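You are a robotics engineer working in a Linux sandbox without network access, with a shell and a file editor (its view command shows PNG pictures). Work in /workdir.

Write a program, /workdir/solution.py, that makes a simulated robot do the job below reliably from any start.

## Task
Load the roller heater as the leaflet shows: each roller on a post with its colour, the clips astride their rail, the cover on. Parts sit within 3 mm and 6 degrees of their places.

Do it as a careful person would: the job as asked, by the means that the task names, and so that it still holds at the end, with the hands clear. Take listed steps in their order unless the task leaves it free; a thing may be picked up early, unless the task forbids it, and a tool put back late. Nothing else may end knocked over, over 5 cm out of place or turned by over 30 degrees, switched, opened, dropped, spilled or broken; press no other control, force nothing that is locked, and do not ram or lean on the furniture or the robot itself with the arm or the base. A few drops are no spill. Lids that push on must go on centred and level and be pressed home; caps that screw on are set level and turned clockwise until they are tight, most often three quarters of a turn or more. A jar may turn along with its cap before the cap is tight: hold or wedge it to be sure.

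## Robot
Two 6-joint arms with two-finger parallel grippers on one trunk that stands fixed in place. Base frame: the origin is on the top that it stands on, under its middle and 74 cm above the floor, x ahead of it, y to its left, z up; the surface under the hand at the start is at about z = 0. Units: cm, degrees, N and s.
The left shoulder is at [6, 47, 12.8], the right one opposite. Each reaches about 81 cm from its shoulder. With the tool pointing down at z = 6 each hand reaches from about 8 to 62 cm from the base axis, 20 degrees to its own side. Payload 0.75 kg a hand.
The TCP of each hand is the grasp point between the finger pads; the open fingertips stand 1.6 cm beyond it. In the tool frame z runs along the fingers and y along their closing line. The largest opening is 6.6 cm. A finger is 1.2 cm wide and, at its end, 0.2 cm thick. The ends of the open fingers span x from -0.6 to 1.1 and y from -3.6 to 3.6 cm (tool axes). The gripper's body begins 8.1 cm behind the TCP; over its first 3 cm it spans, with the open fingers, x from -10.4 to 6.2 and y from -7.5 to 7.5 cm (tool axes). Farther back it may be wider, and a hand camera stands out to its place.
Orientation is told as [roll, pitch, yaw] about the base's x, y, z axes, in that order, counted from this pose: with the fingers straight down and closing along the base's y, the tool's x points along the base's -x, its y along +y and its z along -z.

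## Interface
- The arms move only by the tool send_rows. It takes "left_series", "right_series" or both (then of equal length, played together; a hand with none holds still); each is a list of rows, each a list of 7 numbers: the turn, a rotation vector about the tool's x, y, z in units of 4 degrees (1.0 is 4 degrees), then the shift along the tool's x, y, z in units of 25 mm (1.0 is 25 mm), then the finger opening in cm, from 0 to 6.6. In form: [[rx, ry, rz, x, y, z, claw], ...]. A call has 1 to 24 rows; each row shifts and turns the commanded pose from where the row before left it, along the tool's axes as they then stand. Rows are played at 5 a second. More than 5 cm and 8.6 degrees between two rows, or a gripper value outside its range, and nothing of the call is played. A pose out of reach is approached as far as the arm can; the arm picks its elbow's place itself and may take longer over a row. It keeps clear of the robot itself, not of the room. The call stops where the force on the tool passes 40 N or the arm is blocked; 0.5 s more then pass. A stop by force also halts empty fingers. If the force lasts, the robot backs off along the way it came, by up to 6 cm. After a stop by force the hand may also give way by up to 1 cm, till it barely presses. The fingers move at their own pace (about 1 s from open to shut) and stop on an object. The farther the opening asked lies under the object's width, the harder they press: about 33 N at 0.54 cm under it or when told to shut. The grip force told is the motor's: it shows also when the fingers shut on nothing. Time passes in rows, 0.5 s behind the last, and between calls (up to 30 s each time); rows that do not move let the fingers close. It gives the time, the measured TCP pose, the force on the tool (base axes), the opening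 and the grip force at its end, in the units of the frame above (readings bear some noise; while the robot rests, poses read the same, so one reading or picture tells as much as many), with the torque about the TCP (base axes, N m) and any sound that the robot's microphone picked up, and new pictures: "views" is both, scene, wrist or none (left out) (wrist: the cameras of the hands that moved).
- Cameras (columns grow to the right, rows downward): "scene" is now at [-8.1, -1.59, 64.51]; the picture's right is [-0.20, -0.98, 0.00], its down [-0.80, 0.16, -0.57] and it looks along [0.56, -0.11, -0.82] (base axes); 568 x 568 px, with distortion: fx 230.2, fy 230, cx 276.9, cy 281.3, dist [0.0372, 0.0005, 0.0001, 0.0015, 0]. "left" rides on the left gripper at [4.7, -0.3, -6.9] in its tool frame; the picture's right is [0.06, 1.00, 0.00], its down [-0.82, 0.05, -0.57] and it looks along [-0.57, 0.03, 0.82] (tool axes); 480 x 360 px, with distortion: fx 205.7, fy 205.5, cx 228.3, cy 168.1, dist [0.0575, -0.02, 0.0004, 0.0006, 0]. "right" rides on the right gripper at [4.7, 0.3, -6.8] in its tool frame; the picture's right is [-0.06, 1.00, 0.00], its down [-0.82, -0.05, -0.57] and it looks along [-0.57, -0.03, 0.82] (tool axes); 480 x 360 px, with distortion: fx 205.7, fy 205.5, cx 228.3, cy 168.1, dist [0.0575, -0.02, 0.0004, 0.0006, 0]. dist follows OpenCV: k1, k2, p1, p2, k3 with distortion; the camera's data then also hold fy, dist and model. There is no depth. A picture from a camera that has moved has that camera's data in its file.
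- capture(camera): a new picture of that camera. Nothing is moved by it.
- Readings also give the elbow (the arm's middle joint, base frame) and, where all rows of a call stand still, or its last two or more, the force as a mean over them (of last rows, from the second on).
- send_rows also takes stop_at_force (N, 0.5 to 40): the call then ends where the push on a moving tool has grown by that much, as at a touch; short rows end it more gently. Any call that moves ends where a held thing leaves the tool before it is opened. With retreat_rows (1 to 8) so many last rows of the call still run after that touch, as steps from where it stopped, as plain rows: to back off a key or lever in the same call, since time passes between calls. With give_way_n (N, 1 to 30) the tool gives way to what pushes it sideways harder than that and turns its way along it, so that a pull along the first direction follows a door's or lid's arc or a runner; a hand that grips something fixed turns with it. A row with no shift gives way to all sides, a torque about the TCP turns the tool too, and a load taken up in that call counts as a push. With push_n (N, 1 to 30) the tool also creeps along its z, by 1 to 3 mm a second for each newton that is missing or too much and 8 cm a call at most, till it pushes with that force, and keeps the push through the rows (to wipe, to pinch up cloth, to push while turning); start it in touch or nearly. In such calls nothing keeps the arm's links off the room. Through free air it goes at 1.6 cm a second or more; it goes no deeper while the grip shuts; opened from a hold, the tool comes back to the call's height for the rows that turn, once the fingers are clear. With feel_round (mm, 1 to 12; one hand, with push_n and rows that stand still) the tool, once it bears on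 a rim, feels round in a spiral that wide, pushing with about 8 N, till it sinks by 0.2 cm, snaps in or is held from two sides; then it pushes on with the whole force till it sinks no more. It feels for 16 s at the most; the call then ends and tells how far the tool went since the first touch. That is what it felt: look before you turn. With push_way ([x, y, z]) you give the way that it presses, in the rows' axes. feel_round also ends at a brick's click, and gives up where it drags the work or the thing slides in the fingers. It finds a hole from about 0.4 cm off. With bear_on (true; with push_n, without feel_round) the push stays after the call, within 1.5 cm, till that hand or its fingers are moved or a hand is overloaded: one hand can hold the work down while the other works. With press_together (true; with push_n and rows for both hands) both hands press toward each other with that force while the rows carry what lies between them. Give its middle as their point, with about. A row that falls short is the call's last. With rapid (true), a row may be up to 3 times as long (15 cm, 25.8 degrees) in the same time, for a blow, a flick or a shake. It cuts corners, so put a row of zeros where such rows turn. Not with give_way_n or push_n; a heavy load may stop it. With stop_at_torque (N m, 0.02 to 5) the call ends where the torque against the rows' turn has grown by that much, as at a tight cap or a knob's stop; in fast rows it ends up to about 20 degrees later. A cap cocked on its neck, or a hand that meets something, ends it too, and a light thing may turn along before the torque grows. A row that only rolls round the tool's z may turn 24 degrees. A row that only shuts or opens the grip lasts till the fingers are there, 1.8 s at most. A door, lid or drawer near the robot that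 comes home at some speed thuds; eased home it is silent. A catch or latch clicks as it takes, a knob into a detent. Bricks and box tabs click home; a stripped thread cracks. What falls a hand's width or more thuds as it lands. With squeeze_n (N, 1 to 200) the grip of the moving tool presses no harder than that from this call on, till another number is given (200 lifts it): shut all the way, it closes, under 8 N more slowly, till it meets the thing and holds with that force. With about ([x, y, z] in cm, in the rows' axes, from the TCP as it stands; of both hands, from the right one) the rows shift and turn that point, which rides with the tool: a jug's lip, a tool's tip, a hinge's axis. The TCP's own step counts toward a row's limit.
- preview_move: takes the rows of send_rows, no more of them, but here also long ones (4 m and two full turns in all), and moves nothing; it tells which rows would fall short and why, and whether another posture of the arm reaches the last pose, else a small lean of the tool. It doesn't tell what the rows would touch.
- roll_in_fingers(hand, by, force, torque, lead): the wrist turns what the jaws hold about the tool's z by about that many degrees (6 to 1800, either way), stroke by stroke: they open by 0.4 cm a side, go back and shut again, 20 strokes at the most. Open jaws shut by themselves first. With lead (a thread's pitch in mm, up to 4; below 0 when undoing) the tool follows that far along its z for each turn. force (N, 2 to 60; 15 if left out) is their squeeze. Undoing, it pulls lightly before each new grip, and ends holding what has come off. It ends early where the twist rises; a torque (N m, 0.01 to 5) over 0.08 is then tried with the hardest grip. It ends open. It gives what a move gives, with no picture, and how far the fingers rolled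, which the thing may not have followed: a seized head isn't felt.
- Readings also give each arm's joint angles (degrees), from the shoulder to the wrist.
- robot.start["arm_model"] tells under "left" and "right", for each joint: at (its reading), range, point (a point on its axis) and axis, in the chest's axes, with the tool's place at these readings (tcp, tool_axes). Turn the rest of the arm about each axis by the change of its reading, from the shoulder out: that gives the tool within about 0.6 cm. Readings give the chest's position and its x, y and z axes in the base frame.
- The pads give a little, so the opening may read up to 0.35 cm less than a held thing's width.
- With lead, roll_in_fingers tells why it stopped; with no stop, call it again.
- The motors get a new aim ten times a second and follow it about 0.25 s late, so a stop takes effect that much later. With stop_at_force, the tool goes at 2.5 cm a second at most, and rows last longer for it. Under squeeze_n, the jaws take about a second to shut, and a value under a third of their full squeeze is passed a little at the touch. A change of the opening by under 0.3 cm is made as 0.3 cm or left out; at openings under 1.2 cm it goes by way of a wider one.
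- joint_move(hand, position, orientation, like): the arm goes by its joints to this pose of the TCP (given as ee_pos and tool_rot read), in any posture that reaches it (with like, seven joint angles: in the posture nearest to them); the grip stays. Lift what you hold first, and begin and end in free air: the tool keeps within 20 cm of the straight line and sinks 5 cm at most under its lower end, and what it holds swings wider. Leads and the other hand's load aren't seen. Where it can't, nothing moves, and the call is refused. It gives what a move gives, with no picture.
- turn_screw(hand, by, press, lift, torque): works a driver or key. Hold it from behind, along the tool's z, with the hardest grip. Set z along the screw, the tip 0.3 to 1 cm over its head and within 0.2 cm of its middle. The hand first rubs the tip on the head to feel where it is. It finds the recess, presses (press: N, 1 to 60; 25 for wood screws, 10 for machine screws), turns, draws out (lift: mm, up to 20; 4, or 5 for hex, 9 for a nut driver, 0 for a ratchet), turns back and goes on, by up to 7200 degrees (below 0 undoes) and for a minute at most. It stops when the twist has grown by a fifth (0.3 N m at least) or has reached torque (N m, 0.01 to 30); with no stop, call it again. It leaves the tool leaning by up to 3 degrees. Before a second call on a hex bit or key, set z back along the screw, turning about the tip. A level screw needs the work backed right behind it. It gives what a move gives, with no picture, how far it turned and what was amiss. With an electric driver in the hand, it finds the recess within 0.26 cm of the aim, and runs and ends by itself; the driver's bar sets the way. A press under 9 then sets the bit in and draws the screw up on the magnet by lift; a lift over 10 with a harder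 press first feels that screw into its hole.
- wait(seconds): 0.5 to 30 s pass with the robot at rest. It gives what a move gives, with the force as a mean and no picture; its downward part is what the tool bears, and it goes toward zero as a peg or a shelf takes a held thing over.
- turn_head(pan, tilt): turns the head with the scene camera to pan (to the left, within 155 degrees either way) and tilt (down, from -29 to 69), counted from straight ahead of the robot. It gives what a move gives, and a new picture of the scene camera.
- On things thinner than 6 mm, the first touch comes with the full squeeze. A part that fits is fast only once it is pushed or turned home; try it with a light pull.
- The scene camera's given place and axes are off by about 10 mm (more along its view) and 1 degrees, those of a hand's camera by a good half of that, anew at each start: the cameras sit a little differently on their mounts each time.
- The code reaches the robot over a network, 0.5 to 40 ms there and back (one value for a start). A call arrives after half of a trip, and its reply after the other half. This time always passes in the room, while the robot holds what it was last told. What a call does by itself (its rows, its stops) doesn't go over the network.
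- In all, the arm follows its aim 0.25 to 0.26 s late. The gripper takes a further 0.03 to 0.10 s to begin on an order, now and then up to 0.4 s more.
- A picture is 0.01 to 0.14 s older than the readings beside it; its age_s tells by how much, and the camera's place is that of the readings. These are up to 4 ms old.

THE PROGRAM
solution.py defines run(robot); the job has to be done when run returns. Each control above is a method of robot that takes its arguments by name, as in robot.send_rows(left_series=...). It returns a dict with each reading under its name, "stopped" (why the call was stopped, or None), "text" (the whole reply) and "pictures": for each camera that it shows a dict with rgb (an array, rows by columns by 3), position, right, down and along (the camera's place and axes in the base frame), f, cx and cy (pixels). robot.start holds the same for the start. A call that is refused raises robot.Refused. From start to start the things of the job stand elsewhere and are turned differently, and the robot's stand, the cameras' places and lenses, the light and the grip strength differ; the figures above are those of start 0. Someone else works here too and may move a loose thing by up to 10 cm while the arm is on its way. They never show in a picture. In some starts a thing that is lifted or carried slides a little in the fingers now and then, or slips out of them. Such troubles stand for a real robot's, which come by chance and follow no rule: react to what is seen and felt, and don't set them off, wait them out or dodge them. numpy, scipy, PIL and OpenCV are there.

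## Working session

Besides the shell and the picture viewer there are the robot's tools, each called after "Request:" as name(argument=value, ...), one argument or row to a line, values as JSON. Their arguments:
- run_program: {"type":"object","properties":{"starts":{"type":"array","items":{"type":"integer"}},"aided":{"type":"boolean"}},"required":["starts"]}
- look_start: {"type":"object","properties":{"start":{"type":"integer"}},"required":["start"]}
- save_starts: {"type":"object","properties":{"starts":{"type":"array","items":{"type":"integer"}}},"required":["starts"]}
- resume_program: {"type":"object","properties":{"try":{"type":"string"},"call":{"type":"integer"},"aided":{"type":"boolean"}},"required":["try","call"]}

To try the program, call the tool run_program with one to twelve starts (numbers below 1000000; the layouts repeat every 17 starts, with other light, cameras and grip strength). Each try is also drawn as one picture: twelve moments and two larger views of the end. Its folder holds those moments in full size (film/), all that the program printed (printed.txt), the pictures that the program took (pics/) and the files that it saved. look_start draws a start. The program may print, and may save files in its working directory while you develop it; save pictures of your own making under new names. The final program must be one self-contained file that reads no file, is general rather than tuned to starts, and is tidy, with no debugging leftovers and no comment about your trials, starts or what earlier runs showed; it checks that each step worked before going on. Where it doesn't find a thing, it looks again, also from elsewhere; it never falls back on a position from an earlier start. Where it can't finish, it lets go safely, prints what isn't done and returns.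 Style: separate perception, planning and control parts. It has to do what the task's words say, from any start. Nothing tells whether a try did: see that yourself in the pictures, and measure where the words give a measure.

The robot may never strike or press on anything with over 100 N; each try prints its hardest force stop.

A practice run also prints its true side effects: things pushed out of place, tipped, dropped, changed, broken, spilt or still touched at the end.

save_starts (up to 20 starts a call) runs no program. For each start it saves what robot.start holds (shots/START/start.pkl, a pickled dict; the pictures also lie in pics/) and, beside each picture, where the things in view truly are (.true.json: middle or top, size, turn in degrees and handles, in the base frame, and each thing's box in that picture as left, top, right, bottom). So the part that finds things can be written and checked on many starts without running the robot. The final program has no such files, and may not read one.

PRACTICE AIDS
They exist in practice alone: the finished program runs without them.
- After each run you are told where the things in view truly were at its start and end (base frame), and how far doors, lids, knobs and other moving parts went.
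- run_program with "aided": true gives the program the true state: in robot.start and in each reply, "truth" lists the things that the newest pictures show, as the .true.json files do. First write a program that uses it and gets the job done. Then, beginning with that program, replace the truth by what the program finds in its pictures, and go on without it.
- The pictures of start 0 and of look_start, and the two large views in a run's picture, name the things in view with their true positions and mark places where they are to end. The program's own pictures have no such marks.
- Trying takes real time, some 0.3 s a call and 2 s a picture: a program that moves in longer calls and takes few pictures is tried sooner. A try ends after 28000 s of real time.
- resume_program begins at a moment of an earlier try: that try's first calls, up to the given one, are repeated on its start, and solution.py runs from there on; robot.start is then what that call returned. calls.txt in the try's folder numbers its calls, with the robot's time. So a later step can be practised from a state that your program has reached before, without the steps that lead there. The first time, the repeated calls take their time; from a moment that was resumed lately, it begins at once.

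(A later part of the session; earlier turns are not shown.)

```bash
cd /workdir && cat src/00*.py src/30_things.py src/40_view.py
```

```text
# ---- The things of the job --------------------------------------------------
# Each has its origin in the middle of its foot. The heater's x points to the clip rail,
# a clip's x runs across its rail, and the cover's x runs along its handle.

RIM_TOP, DECK_TOP, RAIL_TOP, POST_TOP = 4.3, 5.0, 7.2, 9.6
RAIL_X, ROLLER_HEIGHT, COVER_TOP = 10.4, 6.2, 8.2
POST_RADIUS = {PURPLE: 1.0, PINK: 0.72, GREEN: 0.47}


def roller_shape(colour, radius):
    shape, low, high, top = Shape(), 0.53, ROLLER_HEIGHT - 0.55, ROLLER_HEIGHT
    shape.cylinder(0, 0, 0, low, 0.97 * radius, WHITE)
    shape.cylinder(0, 0, low, high, 0.98 * radius, colour)
    shape.cylinder(0, 0, high, top, radius, WHITE)
    shape.cylinder(0, 0, top, top + 0.01, 0.484 * radius, colour)
    shape.circle(top * Z, 0.484 * radius, 32, 0 * Z, colour)
    shape.circle(top * Z, radius, 28, Z, WHITE, beyond=[NOTHING])
    shape.circle(high * Z, radius, 40, 0 * Z, WHITE, beyond=[colour])
    shape.circle(low * Z, 0.98 * radius, 40, 0 * Z, colour)
    shape.flanks(0, 0, low + 0.2, high - 0.3, 0.98 * radius, 16, colour)
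    return shape.finish()


def clip_shape():
    shape = Shape()

    def slab(a, b, half_thick, half_long, y=0.0):
        a, b = np.array([a[0], y, a[1]]), np.array([b[0], y, b[1]])
        along = unit(b - a)
        shape.box((a + b) / 2, (np.linalg.norm(b - a) / 2 + 0.12, half_long, half_thick), YELLOW, spacing=0.24,
                  R=np.c_[along, Y, np.cross(along, Y)])

    slab((-0.49, 2.53), (0.49, 2.53), 0.16, 1.2)
    for s in (-1, 1):
        slab((s * 0.49, 2.53), (s * 1.06, 1.71), 0.16, 1.2)
        slab((s * 1.06, 1.71), (s * 1.06, 0.89), 0.16, 1.2)
        slab((s * 0.45, 2.63), (s * 0.8, 3.72), 0.125, 0.79)
        for y in np.linspace(-0.99, 0.99, 4):
            slab((s * 1.06, 0.89), (s * 0.57, 0.19), 0.16, 0.21, y)
    return shape.finish()


def cover_shape():
    shape = Shape()
    shape.box((0, 0, COVER_TOP + 1.0), (3.52, 0.78, 1.0), MAROON, spacing=0.21, rounding=0.21)
    shape.box((0, 0, COVER_TOP / 2), (13.3, 7.25, COVER_TOP / 2), CLEAR, spacing=0.7, rounding=0.3)
    return shape.finish()


Grasp = namedtuple("Grasp", "tool pinch width cost makeshift")


def grasps(width, depth, height, yaw=0, pitches=(0, 8, 16, 24), makeshift=False):
    """Tool poses in a part's frame that pinch it at that height, that far from the TCP along the fingers.

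    A makeshift grasp serves only to stand the part somewhere else.
    """
    pinch, tools = np.array([0.28, 0, depth]), [tool_pose((0, 0, 0), yaw, pitch) for pitch in pitches]
    return [Grasp(shifted(tool, height * Z - apply(tool, pinch)), pinch, width, (pitch - 4) ** 2 / 1200, makeshift)
            for tool, pitch in zip(tools, pitches)]


class Kind:
    """A sort of part.

    blocks  its bulk, as (half x, half y, radius, top) of rounded prisms
    entry   the height over its seat at which it meets its post, rail or deck
    turns   the turns about its axis that leave it as it is
    """

    def __init__(self, name, stuff, shape, blocks, grasps, entry, squeeze=15):
        self.name, self.stuff, self.shape, self.blocks = name, stuff, shape, np.array(blocks, float)
        self.grasps, self.entry, self.squeeze = grasps, entry, squeeze
        self.round, self.height = not self.blocks[:, :2].any(), self.blocks[:, 3].max()
        self.turns = np.array([upright(0, 0, 0, angle) for angle in range(0, 360, 10 if self.round else 180)])


def roller_kind(name, colour, radius):
    return Kind(name, colour, roller_shape(colour, radius), [(0, 0, radius, ROLLER_HEIGHT)],
                grasps(2 * radius - 0.15, 1.7, ROLLER_HEIGHT - 2.1), POST_TOP - DECK_TOP)


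ROLLERS = LARGE, MEDIUM, SMALL = (roller_kind("large purple roller", PURPLE, 1.86),
                                  roller_kind("medium pink roller", PINK, 1.43),
                                  roller_kind("small green roller", GREEN, 1.15))
CLIP = Kind("clip", YELLOW, clip_shape(), [(1.27, 1.2, 0, 2.4), (0.95, 0.8, 0, 3.85)],
            grasps(1.62, 0.85, 3.8, yaw=90) + grasps(2.3, 1.0, 2.55, pitches=(0, 12), makeshift=True),
            RAIL_TOP - DECK_TOP)
COVER = Kind("cover", MAROON, cover_shape(), [(13.3, 7.3, 0, COVER_TOP), (3.5, 0.8, 0, COVER_TOP + 2)],
             grasps(1.45, 1.1, COVER_TOP + 1.1), DECK_TOP - RIM_TOP, squeeze=25)
KINDS = (*ROLLERS, CLIP, COVER)  # in the leaflet's order

# What goes where, in the heater's frame.
SLOTS = ([(LARGE, upright(-10.2 + 5.0 * k, 3.5, DECK_TOP)) for k in range(4)]
         + [(MEDIUM, upright(-10.6 + 3.8 * k, -3.8, DECK_TOP)) for k in range(3)]
         + [(SMALL, upright(0.5 + 3.1 * k, -3.8, DECK_TOP)) for k in range(3)]
         + [(CLIP, upright(RAIL_X, -4.5 + 3.0 * k, DECK_TOP)) for k in range(4)]
         + [(COVER, upright(0, 0, RIM_TOP))])


@functools.lru_cache(maxsize=4)
def heater_shape(loaded=frozenset()):
    shape = Shape()
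    shape.box((0, 0, RIM_TOP / 2), (13.5, 7.5, RIM_TOP / 2), WHITE)
    shape.box((0, 0, (RIM_TOP + DECK_TOP) / 2), (12.9, 6.9, (DECK_TOP - RIM_TOP) / 2), DARK, spacing=0.45,
              rounding=0.26, beyond=[NOTHING, WHITE])
    shape.box((RAIL_X, 0, (DECK_TOP + RAIL_TOP) / 2), (0.26, 6.1, (RAIL_TOP - DECK_TOP) / 2 - 0.02), WHITE,
              spacing=0.45, rounding=0.05, beyond=[DARK])
    for k in range(-2, 3):
        shape.box((RAIL_X, 3.02 * k, DECK_TOP + 0.4), (0.79, 0.145, 0.4), WHITE, spacing=0.2, rounding=0.05,
                  beyond=[DARK])
    for slot, (kind, seat) in enumerate(SLOTS):
        x, y, z = seat[:3, 3]
        if kind.round and slot in loaded:
            for _, _, low, high, radius, stuff in kind.shape.cylinders.T:
                shape.cylinder(x, y, z + low, z + high, radius + 0.1 * (low < ROLLER_HEIGHT), stuff)
            shape.circle((x, y, z + ROLLER_HEIGHT), radius, 12, 0 * Z, kind.stuff, slack=0.2)
        elif kind.round:
            ring, post = kind.blocks[0, 2] + 0.16, POST_RADIUS[kind.stuff]
            shape.cylinder(x, y, z, z + 0.02, ring, kind.stuff)
            shape.cylinder(x, y, z, POST_TOP, post + 0.03, METAL)
            shape.circle(seat[:3, 3] + 0.02 * Z, ring, 28, 0 * Z, kind.stuff, beyond=[DARK])
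            shape.flanks(x, y, z + 2.5, POST_TOP - 0.7, post, 4, METAL, beyond=[DARK])
        elif kind is CLIP and slot in loaded:
            for half_x, half_y, _, top in kind.blocks:
                shape.box((x, y, z + top / 2), (half_x + 0.1, half_y + 0.1, top / 2), YELLOW)
    return shape.finish()


# ---- The hand ---------------------------------------------------------------

TIP_NEAR, TIP_FAR = np.array([0.81, 0.03, 1.78]), np.array([-0.18, 0.0, 1.69])
OUTER_EDGE, INNER_EDGE = np.array([0.188, 0.483, -1.0]), np.array([-0.369, 0.103, -1.0])


def on_finger(points, side, opening):
    return (np.asarray(points) + opening / 2 * Y) * [1, side, 1]


def finger_shape(opening):
    """The edges of both fingers that the hand's camera sees."""
    shape = Shape()
    for side in (-1, 1):
        near, far, outer, inner = on_finger([TIP_NEAR, TIP_FAR, TIP_NEAR + 3 * OUTER_EDGE,
                                             TIP_FAR + 3.7 * INNER_EDGE], side, opening)
        shape.line(near, outer, 20, X + Z, X + Z, DARK)
        shape.line(near, far, 7, -side * Y, -side * Y, DARK)
        shape.line(far, inner, 24, -side * Y - X, -side * Y - X, DARK)
    return shape.finish()


def finger_outline(side, opening):
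    """A polygon round all that one finger may hide from the hand's camera."""
    knee, root = TIP_NEAR + 3.9 * OUTER_EDGE, TIP_FAR + 10.5 * INNER_EDGE
    return on_finger([root, TIP_FAR, TIP_NEAR, knee, knee + [0.3, 14, 0], root + 14 * Y], side, opening)


def hand_points(opening):
    """Points on the fingers, the camera and the gripper's body, for clearance checks."""
    points = []
    for back, side in itertools.product((0, 0.6, 1.2, 1.8, 2.4, 3, 3.6, 4.4, 5.5, 7, 8.5), (-1, 1)):
        xs = np.linspace(TIP_FAR[0] + back * INNER_EDGE[0], TIP_NEAR[0] + back * OUTER_EDGE[0], 3)
        ys = (back * INNER_EDGE[1], 0.12 + 0.44 * back)
        points += [on_finger((x, y, 1.75 - back), side, opening) for x in xs for y in ys]
    points += list(itertools.product((3.3, 6.2), (-1.6, 1.6), (-6.0, -8.0)))
    points += list(itertools.product((-4.0, 1.0, 6.2), (-7.5, -3.7, 0, 3.7, 7.5), (-8.1,)))
    points += list(itertools.product((-10.4,), (-3.0, 0, 3.0), (-8.1,)))
    return np.array(points)


# =============================================================================
# Perception
# =============================================================================

# Hue range and the saturation over which a colour fades in.
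HUES = {PURPLE: (258, 314, 0.15, 0.4), PINK: (318, 368, 0.1, 0.3), GREEN: (135, 205, 0.15, 0.4),
        YELLOW: (28, 64, 0.42, 0.9), MAROON: (294, 366, 0.12, 0.35)}


def ramp(value, low, high):
    return np.clip((value - low) / (high - low), 0, 1)


def likeness(rgb, stuff):
    """How much each pixel of a two-dimensional array looks like that stuff."""
    if stuff == CLEAR:
        return (rgb[..., 2] - rgb[..., 1]) / 25
    if stuff not in HUES:
        return np.log(rgb.mean(-1) + 10) * (-2 if stuff == DARK else 2)
    hue, saturation, value = np.moveaxis(cv2.cvtColor(rgb, cv2.COLOR_RGB2HSV), -1, 0)
    first, last, pale, full = HUES[stuff]
    inside = (last - first) / 2 - np.abs(wrap(hue - (first + last) / 2))
    colourful = ramp(saturation * value, 4, 12) * ramp(saturation, 0.08, 0.2)
    if stuff == YELLOW:  # wood is as yellow only where it is paler
        saturation = saturation + 0.016 * (hue - 32)
    like = ramp(inside, -3, 5) * ramp(saturation, pale, full) * colourful
    return like - np.log(rgb[..., 1] / 150 + 0.1) if stuff == MAROON else like


class View:
    """An undistorted picture, the camera's pose, and how far that pose may be off."""

    def __init__(self, picture, camera, doubt):
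        height, width = picture["rgb"].shape[:2]
        self.focal = np.array([picture["f"], picture.get("fy", picture["f"])], float)
        self.centre = np.array([picture["cx"], picture["cy"]], float)
        K = np.array([[self.focal[0], 0, self.centre[0]], [0, self.focal[1], self.centre[1]], [0, 0, 1]])
        u, v = cv2.initUndistortRectifyMap(K, np.array(picture.get("dist", [0.0] * 5), float), None, K,
                                           (width, height), cv2.CV_32FC1)
        self.rgb = cv2.remap(picture["rgb"].astype(np.float32), u, v, cv2.INTER_CUBIC,
                             borderMode=cv2.BORDER_REPLICATE).clip(0, 255)
        self.blind = ((u < 1) | (v < 1) | (u > width - 2) | (v > height - 2)).astype(np.float32)
        self.camera, self.doubt, self.maps = camera, doubt, {}

    @property
    def eye(self):
        return self.camera[:3, 3]

    def project(self, points):
        seen = apply(inverse(self.camera), points)
        return seen[..., :2] / np.maximum(seen[..., 2:], 0.05) * self.focal + self.centre

    def unproject(self, pixels, height):
        """Where the rays through these pixels meet a level plane."""
        flat = (np.asarray(pixels, float) - self.centre) / self.focal
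        rays = np.concatenate([flat, np.ones_like(flat[..., :1])], -1) @ self.camera[:3, :3].T
        return self.eye + rays * (height - self.eye[2]) / np.minimum(rays[..., 2:], -1e-3)

    def sample(self, image, pixels, outside=0.0):
        pixels = np.clip(pixels, -1e4, 1e4).astype(np.float32)
        return cv2.remap(image, pixels[..., 0], pixels[..., 1], cv2.INTER_LINEAR,
                         borderMode=cv2.BORDER_CONSTANT, borderValue=outside)

    def hidden(self, pixels):
        return self.sample(self.blind, pixels, outside=1.0) > 0.01

    def map_of(self, stuff):
        if stuff not in self.maps:
            self.maps[stuff] = likeness(cv2.GaussianBlur(self.rgb, (0, 0), 0.7), stuff)
        return self.maps[stuff]

    def mask(self, outline, margin=3, convex=False):
        """Leave out what lies within this outline of points, or within their hull."""
        pixels = np.clip(self.project(outline), -3000, 3000).round().astype(np.int32)
        pixels = cv2.convexHull(pixels) if convex else pixels
        cv2.fillPoly(self.blind, [pixels], 1.0)
        cv2.polylines(self.blind, [pixels], True, 1.0, 2 * margin)


class Fit:
    """A shape matched to the edges in a view, from a guessed pose and that guess's covariance."""

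    PIXEL_NOISE = 0.8

    def __init__(self, view, shape, guess, doubt, reaches=(10, 6, 4, 2.5), others=()):
        self.view, self.shape, self.pose, self.others = view, shape, guess, others
        carry = adjoint(inverse(guess) @ view.camera)
        prior = np.linalg.inv(doubt + carry @ view.doubt @ carry.T)
        for reach in reaches:
            self.find_edges(reach)
            for _ in range(4):
                miss, slope = self.misses()
                weight = 1 / (1 + (4 * miss / reach) ** 2) / self.PIXEL_NOISE ** 2
                self.information = slope.T @ (slope * weight[:, None])
                pull = slope.T @ (weight * miss) + prior @ to_twist(inverse(guess) @ self.pose)
                self.pose = self.pose @ from_twist(-np.linalg.solve(self.information + prior, pull))
        self.covariance = np.linalg.inv(self.information + prior)
        self.support = int((np.abs(self.misses()[0]) < 1.0).sum())
        self.share = self.support / max(self.expected, 1)

    def good(self, support, share):
        return self.support >= support and self.share >= share

    def visible_edges(self):
        """The edge points that should show, with their pixels and their outward directions there."""
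        view, shape = self.view, self.shape
        eye = apply(inverse(self.pose), view.eye)
        points, normals, shows = shape.outline(eye)
        pixels = view.project(apply(self.pose, points))
        index = np.flatnonzero(shows & ~view.hidden(pixels[None])[0])
        points, normals, pixels = points[index], normals[index], pixels[index]
        distance = np.linalg.norm(points - eye, axis=1)
        step = normals * (2.0 * distance / view.focal[0])[:, None]
        inner, outer = shape.cast(eye, points - step)[1], shape.cast(eye, points + step)[1]
        keep = ((inner == shape.stuff[index]) | shape.edges_only) & shape.allowed[index, outer]
        for other, place in self.others:
            into = inverse(place) @ self.pose
            for probe in (points - step, points + step):
                depth, stuff = other.cast(apply(into, eye), apply(into, probe))
                keep &= (depth > distance) & (stuff != shape.stuff[index])
        along = unit(view.project(apply(self.pose, points + 0.01 * shape.along[index])) - pixels)
        out = along[:, ::-1] * [1, -1]
        out *= np.sign(((view.project(apply(self.pose, points + 0.01 * normals)) - pixels) * out).sum(1))[:, None]
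        return index[keep], pixels[keep], out[keep]

    def find_edges(self, reach):
        """Search across each visible edge for the step where its stuff ends."""
        index, pixels, out = self.visible_edges()
        self.expected, self.index, self.found, self.out = len(index), index, pixels, out
        if not len(index):
            return
        steps = np.arange(-reach - 2.5, reach + 2.51, 0.5)
        lines = pixels[:, None] + steps[:, None] * out[:, None]
        along = (out[:, ::-1] * [1, -1])[:, None]
        profile = sum(self.view.sample(self.view.rgb, lines + k * along) for k in (-1, 0, 1)) / 3
        profile = cv2.GaussianBlur(profile, (9, 1), 1.4)
        cue = np.zeros(profile.shape[:2], np.float32)
        stuffs = self.shape.stuff[index]
        for stuff in np.unique(stuffs):
            cue[stuffs == stuff] = likeness(profile[stuffs == stuff], stuff)
        jump = np.linalg.norm(profile[:, 2:-4] - profile[:, 4:-2], axis=2)
        drop = ramp(cue[:, :-6] - cue[:, 6:], 0.03, 0.4)
        hidden = self.view.hidden(lines)
        drop[hidden[:, :-6] | hidden[:, 6:]] = 0
        before, here, after = jump[:, :-2], jump[:, 1:-1], jump[:, 2:]
        steps = steps[4:-4]
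        strength = np.where((here >= before) & (here >= after), here * drop[:, 1:-1], 0)
        best = np.arange(len(index)), (np.sqrt(strength) * np.exp(-0.5 * (steps / reach) ** 2)).argmax(1)
        offset = steps[best[1]] + 0.25 * (before - after)[best] / np.minimum((before - 2 * here + after)[best], -1e-6)
        keep = strength[best] > 2.5
        self.index, self.found, self.out = index[keep], (pixels + offset[:, None] * out)[keep], out[keep]

    def misses(self):
        """By how many pixels each edge is missed, and how that changes with a twist of the shape."""
        T = inverse(self.view.camera) @ self.pose
        points = self.shape.outline(inverse(T)[:3, 3])[0][self.index]
        seen = apply(T, points)
        flat, scaled = seen[:, :2] / seen[:, 2:], self.out * self.view.focal
        miss = ((flat * self.view.focal + self.view.centre - self.found) * self.out).sum(1)
        pull = np.c_[scaled, -(scaled * flat).sum(1)] / seen[:, 2:] @ T[:3, :3]
        leeway = np.hypot(1, self.shape.slack[self.index] * self.view.focal[0] / seen[:, 2])
        return miss / leeway, np.c_[np.cross(points, pull), pull] / leeway[:, None]

cat: 'src/00*.py': No such file or directory
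```

```bash
cd /workdir && cat src/45_search.py src/50_find.py src/55_calib.py src/60_table.py src/70_plan.py
```

```text
def grid(radius, step):
    """Level shifts within a disc."""
    ticks = np.arange(-(radius // step), radius // step + 1) * step
    x, y = np.meshgrid(ticks, ticks)
    inside = np.hypot(x, y) <= radius + 1e-6
    return np.c_[x[inside], y[inside], 0 * x[inside]]


def match(view, shape, T, shifts, stuffs):
    """How well the shape's patches of these stuffs agree with the view, at each shift from T."""
    eye = apply(inverse(T), view.eye)
    toward = unit(shape.middle - eye)
    across = unit(np.cross(toward, [0.6, 0.8, 0.01]))
    through = shape.middle + grid(shape.radius, shape.radius / 12)[:, :2] @ [across, np.cross(toward, across)]
    depth, seen = shape.cast(eye, through)
    points = np.where((seen != NOTHING)[:, None], eye + unit(through - eye) * depth[:, None], through)
    gaps = np.linalg.norm(through[:, None] - through[(seen != NOTHING) & (seen != CLEAR)], axis=2).min(1)
    near = gaps < shape.radius / 4
    points, seen = points[near], seen[near]
    pixels = view.project(apply(T, points) + shifts[:, None])
    open_to_view = ~view.hidden(pixels)
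    weight = open_to_view / np.maximum(open_to_view.sum(1, keepdims=True), 1)
    score = 0
    for stuff in stuffs:
        value, wanted = view.sample(view.map_of(stuff), pixels), (seen == stuff).astype(float)
        mean, share = (weight * value).sum(1), weight @ wanted
        variances = ((weight * value ** 2).sum(1) - mean ** 2 + 0.005) * (share - share ** 2 + 0.002)
        score = score + ((weight * value) @ wanted - mean * share) / np.sqrt(variances)
    return score / len(stuffs) * np.sqrt(ramp(open_to_view.mean(1), 0.0, 0.6))


def search(view, shape, starts, radius, step, stuffs, count=1):
    """The best few (score, pose), shifting each of the starting poses over a disc."""
    shifts, best = grid(radius, step), []
    for T in starts:
        score = match(view, shape, T, shifts, stuffs)
        best.append((score.max(), shifted(T, shifts[score.argmax()])))
    return sorted(best, key=lambda entry: -entry[0])[:count]


def turned(T, angles):
    """The pose turned about the vertical through its origin, by each of the angles."""
    return [pose(turn(2, angle) @ T[:3, :3], T[:3, 3]) for angle in angles]


def spots(view, stuff, height, radius, ring=None, length=0.0, least=0.3, count=12):
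    """Where at that height a disc or a bar of the stuff shows, with none of it in a ring round it."""
    step = 0.2
    x, y = np.meshgrid(np.arange(0, 66, step), np.arange(-70, 70, step))
    pixels = view.project(np.stack([x, y, np.full_like(x, height)], -1))
    value = view.sample(view.map_of(stuff), pixels) * ~view.hidden(pixels)
    offsets = np.stack(np.meshgrid(*2 * [np.arange(-30, 31) * step]), -1)
    yaws, scores = np.arange(0, 180, 15 if length else 180), []
    for yaw in yaws:
        along, across = np.moveaxis(np.abs(offsets @ turn(2, yaw)[:2, :2]), -1, 0)
        distance = np.hypot(np.maximum(along - length / 2, 0), across)
        kernel = (distance <= radius) / (distance <= radius).sum()
        if ring:
            band = (distance >= ring[0]) & (distance <= ring[1])
            kernel = kernel - 1.3 * band / band.sum()
        scores.append(cv2.filter2D(value, -1, kernel))
    score, found = np.max(scores, 0), []
    while len(found) < count and score.max() > least:
        cell = np.unravel_index(score.argmax(), score.shape)
        found.append((x[cell], y[cell], yaws[np.argmax([each[cell] for each in scores])]))
        score[np.hypot(x - x[cell], y - y[cell]) < 1.8 + length] = 0
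    return found


def fit_heater(view, loaded, guess, doubt=spread((0.05, 0.05, 0.3), (0.1, 0.1, 0.03)), reaches=(8, 5, 4, 3)):
    fit = Fit(view, heater_shape(loaded), guess, doubt, reaches)
    return fit if fit.good(20, 0.6) else None


def find_heater(view, loaded, near=None, radius=32.0, swing=180):
    """Search for the heater round a pose, or on the whole table."""
    shape, stuffs = heater_shape(loaded), (DARK, PURPLE, PINK, GREEN)
    starts = turned(upright(30, 0) if near is None else near, np.arange(-swing, swing, 10) + 5)
    rough = search(view, shape, starts, radius, min(2.0, radius / 5), stuffs, count=4)
    fine = [search(view, shape, turned(T, (-6, -3, 0, 3, 6)), 2.0, 0.4, stuffs)[0] for _, T in rough]
    for score, T in sorted(fine, key=lambda entry: -entry[0])[:2]:
        fit = fit_heater(view, loaded, T, spread((0.05, 0.05, 3), (1, 1, 0.03)), (12, 9, 6, 4, 3, 2.5))
        if score > 0.2 and fit and fit.support >= 70:
            return fit
    return None


def fit_part(view, kind, guess, shift=0.3, tilt=0.3, swing=3.0, reaches=(6, 4, 3, 2.5), others=()):
    """Fit a part that should be within about that shift, tilt and turn of the guess."""
    doubt = spread((tilt, tilt, 0.001 if kind.round else swing), shift)
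    fit = Fit(view, kind.shape, guess, doubt, reaches, others)
    fit.score = match(view, kind.shape, fit.pose, np.zeros((1, 3)), [kind.stuff])[0]
    return fit if fit.good(25, 0.4) and fit.score > 0.4 else None


def find_part(view, kind, guess, radius, swing=0, others=()):
    """Search for a part within a radius and a turn of the guess."""
    step = 4 if kind is COVER else 12
    starts = [guess] if kind.round else turned(guess, np.arange(-(swing // step), swing // step + 1) * step)
    rough = search(view, kind.shape, starts, radius, max(0.15, radius / 12), [kind.stuff], count=3)
    fits = [fit_part(view, kind, T, swing=6, others=others) for score, T in rough if score > 0.35]
    return max(filter(None, fits), key=lambda fit: fit.score + fit.share, default=None)


def find_standing(view, kind):
    """All parts of a kind that stand on the table or on a tray."""
    foot = 0.4
    if kind.round:
        size, radius, swing = kind.blocks[0, 2], 0.4, 0
        places = spots(view, kind.stuff, foot + ROLLER_HEIGHT, 0.42 * size, (0.62 * size, 0.92 * size), least=0.2)
    elif kind is CLIP:
        places, radius, swing = spots(view, YELLOW, foot + 2.2, 1.1, least=0.5), 1.0, 90
    else:
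        places, radius, swing = spots(view, MAROON, foot + COVER_TOP + 1.3, 0.7, (2.2, 3.0), 5.6, 0.5, 3), 1.5, 12
    fits = []
    for x, y, yaw in places:
        fit = find_part(view, kind, upright(x, y, foot, yaw), radius, swing)
        sound = fit and fit.score > 0.55 and fit.share > 0.5 and abs(fit.pose[2, 3] - foot) < 1.0
        if sound and all(apart(fit.pose, other.pose) > 1.8 for other in fits):
            fits.append(fit)
    return fits


def looks_like_wood(view, points):
    pixels = view.project(points)
    hue, saturation, value = np.moveaxis(cv2.cvtColor(view.sample(view.rgb, pixels), cv2.COLOR_RGB2HSV), -1, 0)
    return (hue > 15) & (hue < 50) & (saturation > 0.27) & (value > 60) & ~view.hidden(pixels)


# ---- Calibration ------------------------------------------------------------

OFFSET_DOUBT = np.array([1.2, 1.2, 1.2, 4.0, 4.0, 4.0])
SLACK_DOUBT = np.r_[np.radians([0.3] * 3), [0.1] * 3]
CAMERA_DOUBT = spread(0.25, 0.1)
UNCALIBRATED_DOUBT = spread(4.0, 1.2)
SCENE_DOUBT = spread(1.0, (0.7, 0.7, 1.2))


class HandModel:
    """Where a hand and its camera truly are, given the joints' readings."""

    def __init__(self, hand, mount):
        self.hand, self.mount = hand, mount
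        self.offsets, self.slack = np.zeros(6), np.eye(4)
        self.doubt = UNCALIBRATED_DOUBT

    def tool(self, q):
        return forward_kinematics(self.hand, q + self.offsets) @ self.slack

    def joints(self, tool):
        return inverse_kinematics(self.hand, tool @ inverse(self.slack)) - self.offsets

    def view(self, picture, q, opening):
        tool = self.tool(q)
        view = View(picture, tool @ self.mount, self.doubt)
        for side in (-1, 1):
            view.mask(apply(tool, finger_outline(side, opening)))
        return view

    def fit_mount(self, picture, opening):
        """Find the camera's place on the hand from the fingers' outline. Tells whether it did."""
        view, shape = View(picture, self.mount, spread(0.4, (0.35, 0.35, 0.6))), finger_shape(opening)
        points, normals, _ = shape.outline(view.eye)
        shifts = np.array(list(itertools.product(np.arange(-1.7, 1.71, 0.13), repeat=3)))[:, None]
        dark = cv2.GaussianBlur(ramp(view.rgb.max(2), 100, 50), (0, 0), 1.5)
        inside, outside = (view.sample(dark, view.project(shifts + points[::2] + k * normals[::2]))
                           for k in (-0.1, 0.1))
        guess = pose(p=shifts[(inside - outside).mean(1).argmax(), 0])
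        fit = Fit(view, shape, guess, spread(0.01, 0.05), (8, 5, 3, 2.5))
        if fit.good(70, 0.7):
            self.mount = inverse(fit.pose) @ self.mount
        return fit.good(70, 0.7)


def calibrate(models, sightings, heater):
    """Fit the joints' offsets to sightings (hand, readings, fit) of the heater.

    Returns the heater's pose and how badly each sighting disagrees, in standard deviations.
    """
    seen, scales = [], []
    for _, _, fit in sightings:
        seen.append(inverse(fit.view.camera) @ fit.pose)
        carry = adjoint(inverse(seen[-1]))
        covariance = np.linalg.inv(fit.information + 1e-3 * np.eye(6)) + carry @ CAMERA_DOUBT @ carry.T
        scales.append(np.linalg.inv(np.linalg.cholesky(covariance)))

    def misses(x):
        for hand, values in zip(HANDS, x[3:].reshape(2, 12)):
            models[hand].offsets, models[hand].slack = values[:6] * OFFSET_DOUBT, from_twist(values[6:] * SLACK_DOUBT)
        place = upright(x[0], x[1], 0, x[2])
        rows = [scale @ to_twist(inverse(models[hand].tool(q) @ models[hand].mount @ T) @ place)
                for (hand, q, _), T, scale in zip(sightings, seen, scales)]
        return np.concatenate([*rows, x[3:]])

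    x = least_squares(misses, np.r_[heater[:2, 3], yaw_of(heater), np.zeros(24)], max_nfev=12).x
    return upright(x[0], x[1], 0, x[2]), np.linalg.norm(misses(x)[:-24].reshape(-1, 6), axis=1)


# ---- What is known of the table ---------------------------------------------

MAST = [(0, 0, 0, 0, 0, 5.3, 5.0), (-2, 0, 0, 0, 0, 3.5, 70.0)]
CELLS = np.stack(np.meshgrid(np.arange(0, 60, 0.5), np.arange(-60, 60, 0.5), [0.0]), -1)[:, :, 0]


def prisms_of(blocks, place):
    """Rounded upright prisms: x, y, yaw, half x, half y, radius, top."""
    return [(*place[:2, 3], yaw_of(place), half_x, half_y, radius, place[2, 3] + top)
            for half_x, half_y, radius, top in blocks]


def clearance(points, prisms):
    """How far each point lies outside the nearest prism."""
    gap = np.full(points.shape[:-1], 20.0)
    for x, y, yaw, half_x, half_y, radius, top in prisms:
        out = np.abs((points[..., :2] - (x, y)) @ turn(2, yaw)[:2, :2]) - (half_x, half_y)
        aside = np.hypot(*np.moveaxis(np.maximum(out, 0), -1, 0)) + np.minimum(out.max(-1), 0) - radius
        gap = np.minimum(gap, np.maximum(aside, points[..., 2] - top))
    return gap


class Part:
    def __init__(self, kind, place, doubt=0.0):
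        self.kind, self.place, self.doubt = kind, place, doubt


class Hold:
    """A part in a hand. Its place is given in the tool's frame; origin is where it came from."""

    def __init__(self, kind, hand, grasp, origin):
        self.kind, self.hand, self.grasp, self.origin, self.place = kind, hand, grasp, origin, inverse(grasp.tool)

    @property
    def foot(self):
        return self.place[:3, 3]

    def tool_for(self, place):
        return place @ inverse(self.place)


class Table:
    """The heater, the slots that are loaded, the parts that are loose or in a hand, and where the table is bare."""

    def __init__(self):
        self.heater, self.loaded, self.loose, self.hold = None, frozenset(), [], None
        self.bare = np.zeros(CELLS.shape[:2], bool)

    def seat(self, slot):
        return self.heater @ SLOTS[slot][1]

    def open_slots(self):
        """The empty slots of the leaflet's first unfinished step."""
        empty = [slot for slot in range(len(SLOTS)) if slot not in self.loaded]
        return [slot for slot in empty if SLOTS[slot][0] is SLOTS[empty[0]][0]]

    def missing(self):
        """The kinds of which fewer parts are known than are still needed."""
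        needed = Counter(kind for slot, (kind, _) in enumerate(SLOTS) if slot not in self.loaded)
        return list(needed - Counter(part.kind for part in self.loose))

    def on_heater(self, place):
        return (np.abs(apply(inverse(self.heater), place[:3, 3])[:2]) < (13.5, 7.5)).all()

    def note(self, kind, fit):
        """Enter a part that was seen standing on the table."""
        seen = Part(kind, levelled(fit.pose), np.trace(fit.covariance[3:, 3:]))
        same = [part for part in self.loose if apart(part.place, seen.place) < 2.0]
        if not self.on_heater(seen.place) and all(part.doubt > seen.doubt for part in same):
            self.loose = [part for part in self.loose if part not in same] + [seen]

    def prisms(self, loaded=None, without=None):
        loaded = self.loaded if loaded is None else loaded
        prisms = [*MAST, *prisms_of([(13.5, 7.5, 0, DECK_TOP)], self.heater),
                  *prisms_of([(0.3, 6.1, 0, RAIL_TOP)], self.heater @ upright(RAIL_X, 0))]
        for slot, (kind, _) in enumerate(SLOTS):
            if slot in loaded:
                prisms += prisms_of(kind.blocks, self.seat(slot))
            elif kind.round:
                prisms += prisms_of([(0, 0, POST_RADIUS[kind.stuff], POST_TOP - DECK_TOP)], self.seat(slot))
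        for part in self.loose:
            if part is not without:
                prisms += prisms_of(part.kind.blocks, part.place)
        return prisms


# =============================================================================
# Planning
# =============================================================================

CARRY = 13.5  # the height of a carried part's foot
FULLY_OPEN, PICK_MARGIN, RELEASE_MARGIN = 6.6, 1.8, 0.7
RELAY_COST = 5.0
LOWEST_JOINTS, HIGHEST_JOINTS = np.array([-130, -90, 27, -60, 20, -160]), np.array([130, 62, 158, 60, 119, 160])

Move = namedtuple("Move", "cost hand part grasp pick_turn slot place")


def reaches(q):
    return ((q > LOWEST_JOINTS) & (q < HIGHEST_JOINTS)).all(-1)


def within_reach(model, tool, pivot):
    """The tool's pose, leant toward the shoulder about the pivot as far as the arm needs it."""
    axis = unit(np.cross(Z, shoulder(model.hand) - pivot))
    for angle in np.arange(0, 20, 0.5):
        leant = turned_about(tool, Rotation.from_rotvec(np.radians(angle) * axis).as_matrix(), pivot)
        if model.joints(leant)[2] > LOWEST_JOINTS[2]:
            break
    return leant


def swing(model, start, end):
    """Poses on an arc round the shoulder, turning the way that the wrist's range allows."""
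    change, centre = model.joints(end) - model.joints(start), shoulder(model.hand)
    spin = change[0] - change[5]
    rest = to_twist(inverse(start) @ upright(0, 0, 0, -spin) @ end)[:3]
    a, b = ([np.hypot(x, y), np.arctan2(y, x), z] for x, y, z in (T[:3, 3] - centre for T in (start, end)))
    span = np.linalg.norm(np.subtract(b, a) * [1, max(a[0], b[0]), 1])
    count = int(max(span / 3.0, (abs(spin) + np.degrees(np.linalg.norm(rest))) / 7.0)) + 1
    poses = []
    for t in np.arange(1, count + 1) / count:
        radius, bearing, z = a + t * np.subtract(b, a)
        R = turn(2, t * spin) @ start[:3, :3] @ Rotation.from_rotvec(t * rest).as_matrix()
        poses.append(pose(R, centre + [radius * np.cos(bearing), radius * np.sin(bearing), z]))
    return poses


def carried(tools, points):
    """Points of the tool's frame, for a stack of tool poses."""
    return points @ np.swapaxes(tools[..., :3, :3], -1, -2) + tools[..., None, :3, 3]


def share_in_sight(model, tools, points):
    """The share of the points that the camera sees beside the fingers, for a stack of tool poses."""
    seen = (points - carried(tools, model.mount[None, :3, 3])) @ tools[..., :3, :3]
    ahead, aside = -seen[..., 0] / seen[..., 2], np.abs(seen[..., 1]) / seen[..., 2]
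    return ((ahead > -0.05) & (ahead < 0.4) & (aside < 0.9)).mean(-1)


def site_costs(models, kind, place, prisms, margin, landmarks=None):
    """The cost of holding a part at a place, by hand, grasp and turn; infinite where it can't be done."""
    tools = place @ kind.turns @ np.array([[grasp.tool] for grasp in kind.grasps])
    points = carried(tools, np.array([[hand_points(grasp.width + margin)] for grasp in kind.grasps]))
    near = [p for p in prisms if np.hypot(*(p[:2] - place[:2, 3])) < 22 + np.hypot(*p[3:5])]
    gap = clearance(points, near).min(-1)
    outreach = (points[..., 0] - 0.5 * points[..., 2]).max(-1)  # the leaflet leans at the back of the table
    common = np.where(gap > -0.3, 2 * np.exp(-gap / 0.5), np.inf) + 0.5 * np.maximum(outreach - 47, 0)
    entry = 1.0 if landmarks is None else kind.entry
    costs = []
    for hand in HANDS:
        low, entering, carrying = (models[hand].joints(shifted(tools, rise * Z))
                                   for rise in (0, entry + 1, CARRY - place[2, 3]))
        cost = common + 2 * ramp(carrying[..., 2], 45, 11) ** 2 + 2 * ramp(entering[..., 2], 45, 22) ** 2
        cost += (low[..., 5] / 160) ** 2 + ramp(carrying[..., 4], 112, 120) + 50 * (carrying[..., 4] > 122)
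        if landmarks is not None:
            for rise in (entry + 1, CARRY - place[2, 3]):
                cost += 1.5 * np.exp(-8 * share_in_sight(models[hand], shifted(tools, rise * Z), landmarks))
        costs.append(np.where(reaches(low) & reaches(entering), cost, np.inf))
    return np.array(costs) + [[grasp.cost] for grasp in kind.grasps]


def pick_costs(models, table, part):
    if isinstance(part, Hold):
        return np.array([[[0 if hand == part.hand and grasp is part.grasp else np.inf] for grasp in part.kind.grasps]
                         for hand in HANDS])
    return site_costs(models, part.kind, part.place, table.prisms(without=part), PICK_MARGIN)


def seat_costs(models, table, slot, loaded=None):
    kind, landmarks = SLOTS[slot][0], apply(table.heater, heater_shape(table.loaded).points[::3])
    costs = site_costs(models, kind, table.seat(slot), table.prisms(loaded), RELEASE_MARGIN, landmarks)
    return costs + [[np.inf if grasp.makeshift else 0] for grasp in kind.grasps]


def best_move(part, picks, puts, slot, place):
    total = picks.min(2) + puts.min(2)
    best = hand, grasp = np.unravel_index(total.argmin(), total.shape)
    pick_turn, put_turn = (part.kind.turns[costs[best].argmin()] for costs in (picks, puts))
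    return Move(total[best], HANDS[hand], part, part.kind.grasps[grasp], pick_turn, slot, place @ put_turn)


def bare_places(table, part):
    """Places between the arms where the part can stand clear of everything else."""
    kind, prisms, places = part.kind, table.prisms(without=part), []
    half_x, half_y, radius, _ = kind.blocks[0]
    outline = np.array(list(itertools.product(np.linspace(-1, 1, 7), np.linspace(-1, 1, 7), [0])))
    outline = outline * [half_x + radius + 0.7, half_y + radius + 0.7, 0]
    for x, y, yaw in itertools.product(np.arange(12, 48, 2.0), np.arange(-24, 25, 2.0),
                                       (0,) if kind.round else (0, 45, 90, 135)):
        place = upright(x, y, 0, yaw)
        points = apply(place, outline)
        cells = np.clip(((points[:, :2] - CELLS[0, 0, :2]) / 0.5).round().astype(int), 0,
                        np.array(CELLS.shape[1::-1]) - 1)
        if table.bare[cells[:, 1], cells[:, 0]].mean() > 0.97 and clearance(points, prisms).min() > 1.0:
            places.append(place)
    return places


def best_stopover(models, table, part, picks, seats):
    """The best move to a place from which the other hand can take the part to its seat."""
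    def stretch(place):
        return max(np.linalg.norm(shoulder(hand)[:2] - place[:2, 3]) for hand in HANDS)

    moves = []
    for place in sorted(bare_places(table, part), key=stretch)[:24]:
        there = site_costs(models, part.kind, place, table.prisms(without=part), PICK_MARGIN)
        move = best_move(part, picks, there, None, place)
        moves.append(move._replace(cost=move.cost + (there.min(2) + seats.min(2)).min() + RELAY_COST))
    return min(moves, key=lambda move: move.cost, default=None)


def plan_move(models, table):
    """The next move, or None. The slot that the others would hem in most goes first."""
    slots = table.open_slots()
    slot = max(slots, key=lambda k: seat_costs(models, table, k, table.loaded | set(slots) - {k}).min())
    parts = [table.hold] if table.hold else [part for part in table.loose if part.kind is SLOTS[slot][0]]
    picks, seats = [pick_costs(models, table, part) for part in parts], seat_costs(models, table, slot)
    moves = [best_move(part, costs, seats, slot, SLOTS[slot][1]) for part, costs in zip(parts, picks)]
    if parts and min(move.cost for move in moves) > RELAY_COST + seats.min() + min(costs.min() for costs in picks):
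        easiest = np.argmin([costs.min() for costs in picks])
        moves.append(best_stopover(models, table, parts[easiest], picks[easiest], seats))
    return min((move for move in moves if move and np.isfinite(move.cost)), key=lambda move: move.cost, default=None)


def vantages(model, aim, heights, pitches, ahead=0.33):
    """Tool poses that the arm reaches and from which its camera sees the point, with their joint angles."""
    tools = []
    for yaw, pitch, height in itertools.product(range(0, 360, 15), pitches, heights):
        tool = tool_pose((0, 0, height), yaw, pitch)
        eye, ray = apply(tool, model.mount[:3, 3]), tool[:3, :3] @ [-ahead, 0, 1]
        tools.append(shifted(tool, aim - eye - ray * (aim[2] - eye[2]) / ray[2]))
    tools = np.array(tools)
    q, points = model.joints(tools), carried(tools, hand_points(FULLY_OPEN))
    clear = (clearance(points, MAST).min(-1) > 3) & ((points[..., 0] - 0.5 * points[..., 2]).max(-1) < 46)
    good = reaches(q) & (q[:, 2] > 36) & (np.abs(q[:, 5]) < 110) & clear
    return tools[good], q[good]


def calibration_poses(model, heater, count):
    """Views of the heater in postures that differ as much as they can."""
    found = [vantages(model, apply(heater, (x, 0, DECK_TOP)), (17, 23), (-8, 4, 16, 28), 0.4) for x in (-5, 0, 5)]
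    tools, q = (np.concatenate(column) for column in zip(*found))
    spaced = q * [1, 1, 1, 2, 1, 0.5]
    gaps, chosen = -np.linalg.norm(spaced - spaced.mean(0), axis=1), []
    for _ in range(min(count, len(tools))):
        chosen.append(gaps.argmax())
        gaps = np.linalg.norm(spaced[:, None] - spaced[chosen], axis=2).min(1)
    return [tools[k] for k in chosen[:1] + sorted(chosen[1:], key=lambda k: q[k, 5])]


def survey_pose(model, aim, height):
    tools, q = vantages(model, aim, (height,), (0, 10, 20, 30))
    strain = (q[:, 5] / 90) ** 2 + ramp(q[:, 2], 60, 30) + (1 + tools[:, 2, 2]) * 10
    return tools[strain.argmin()] if len(tools) else None
```

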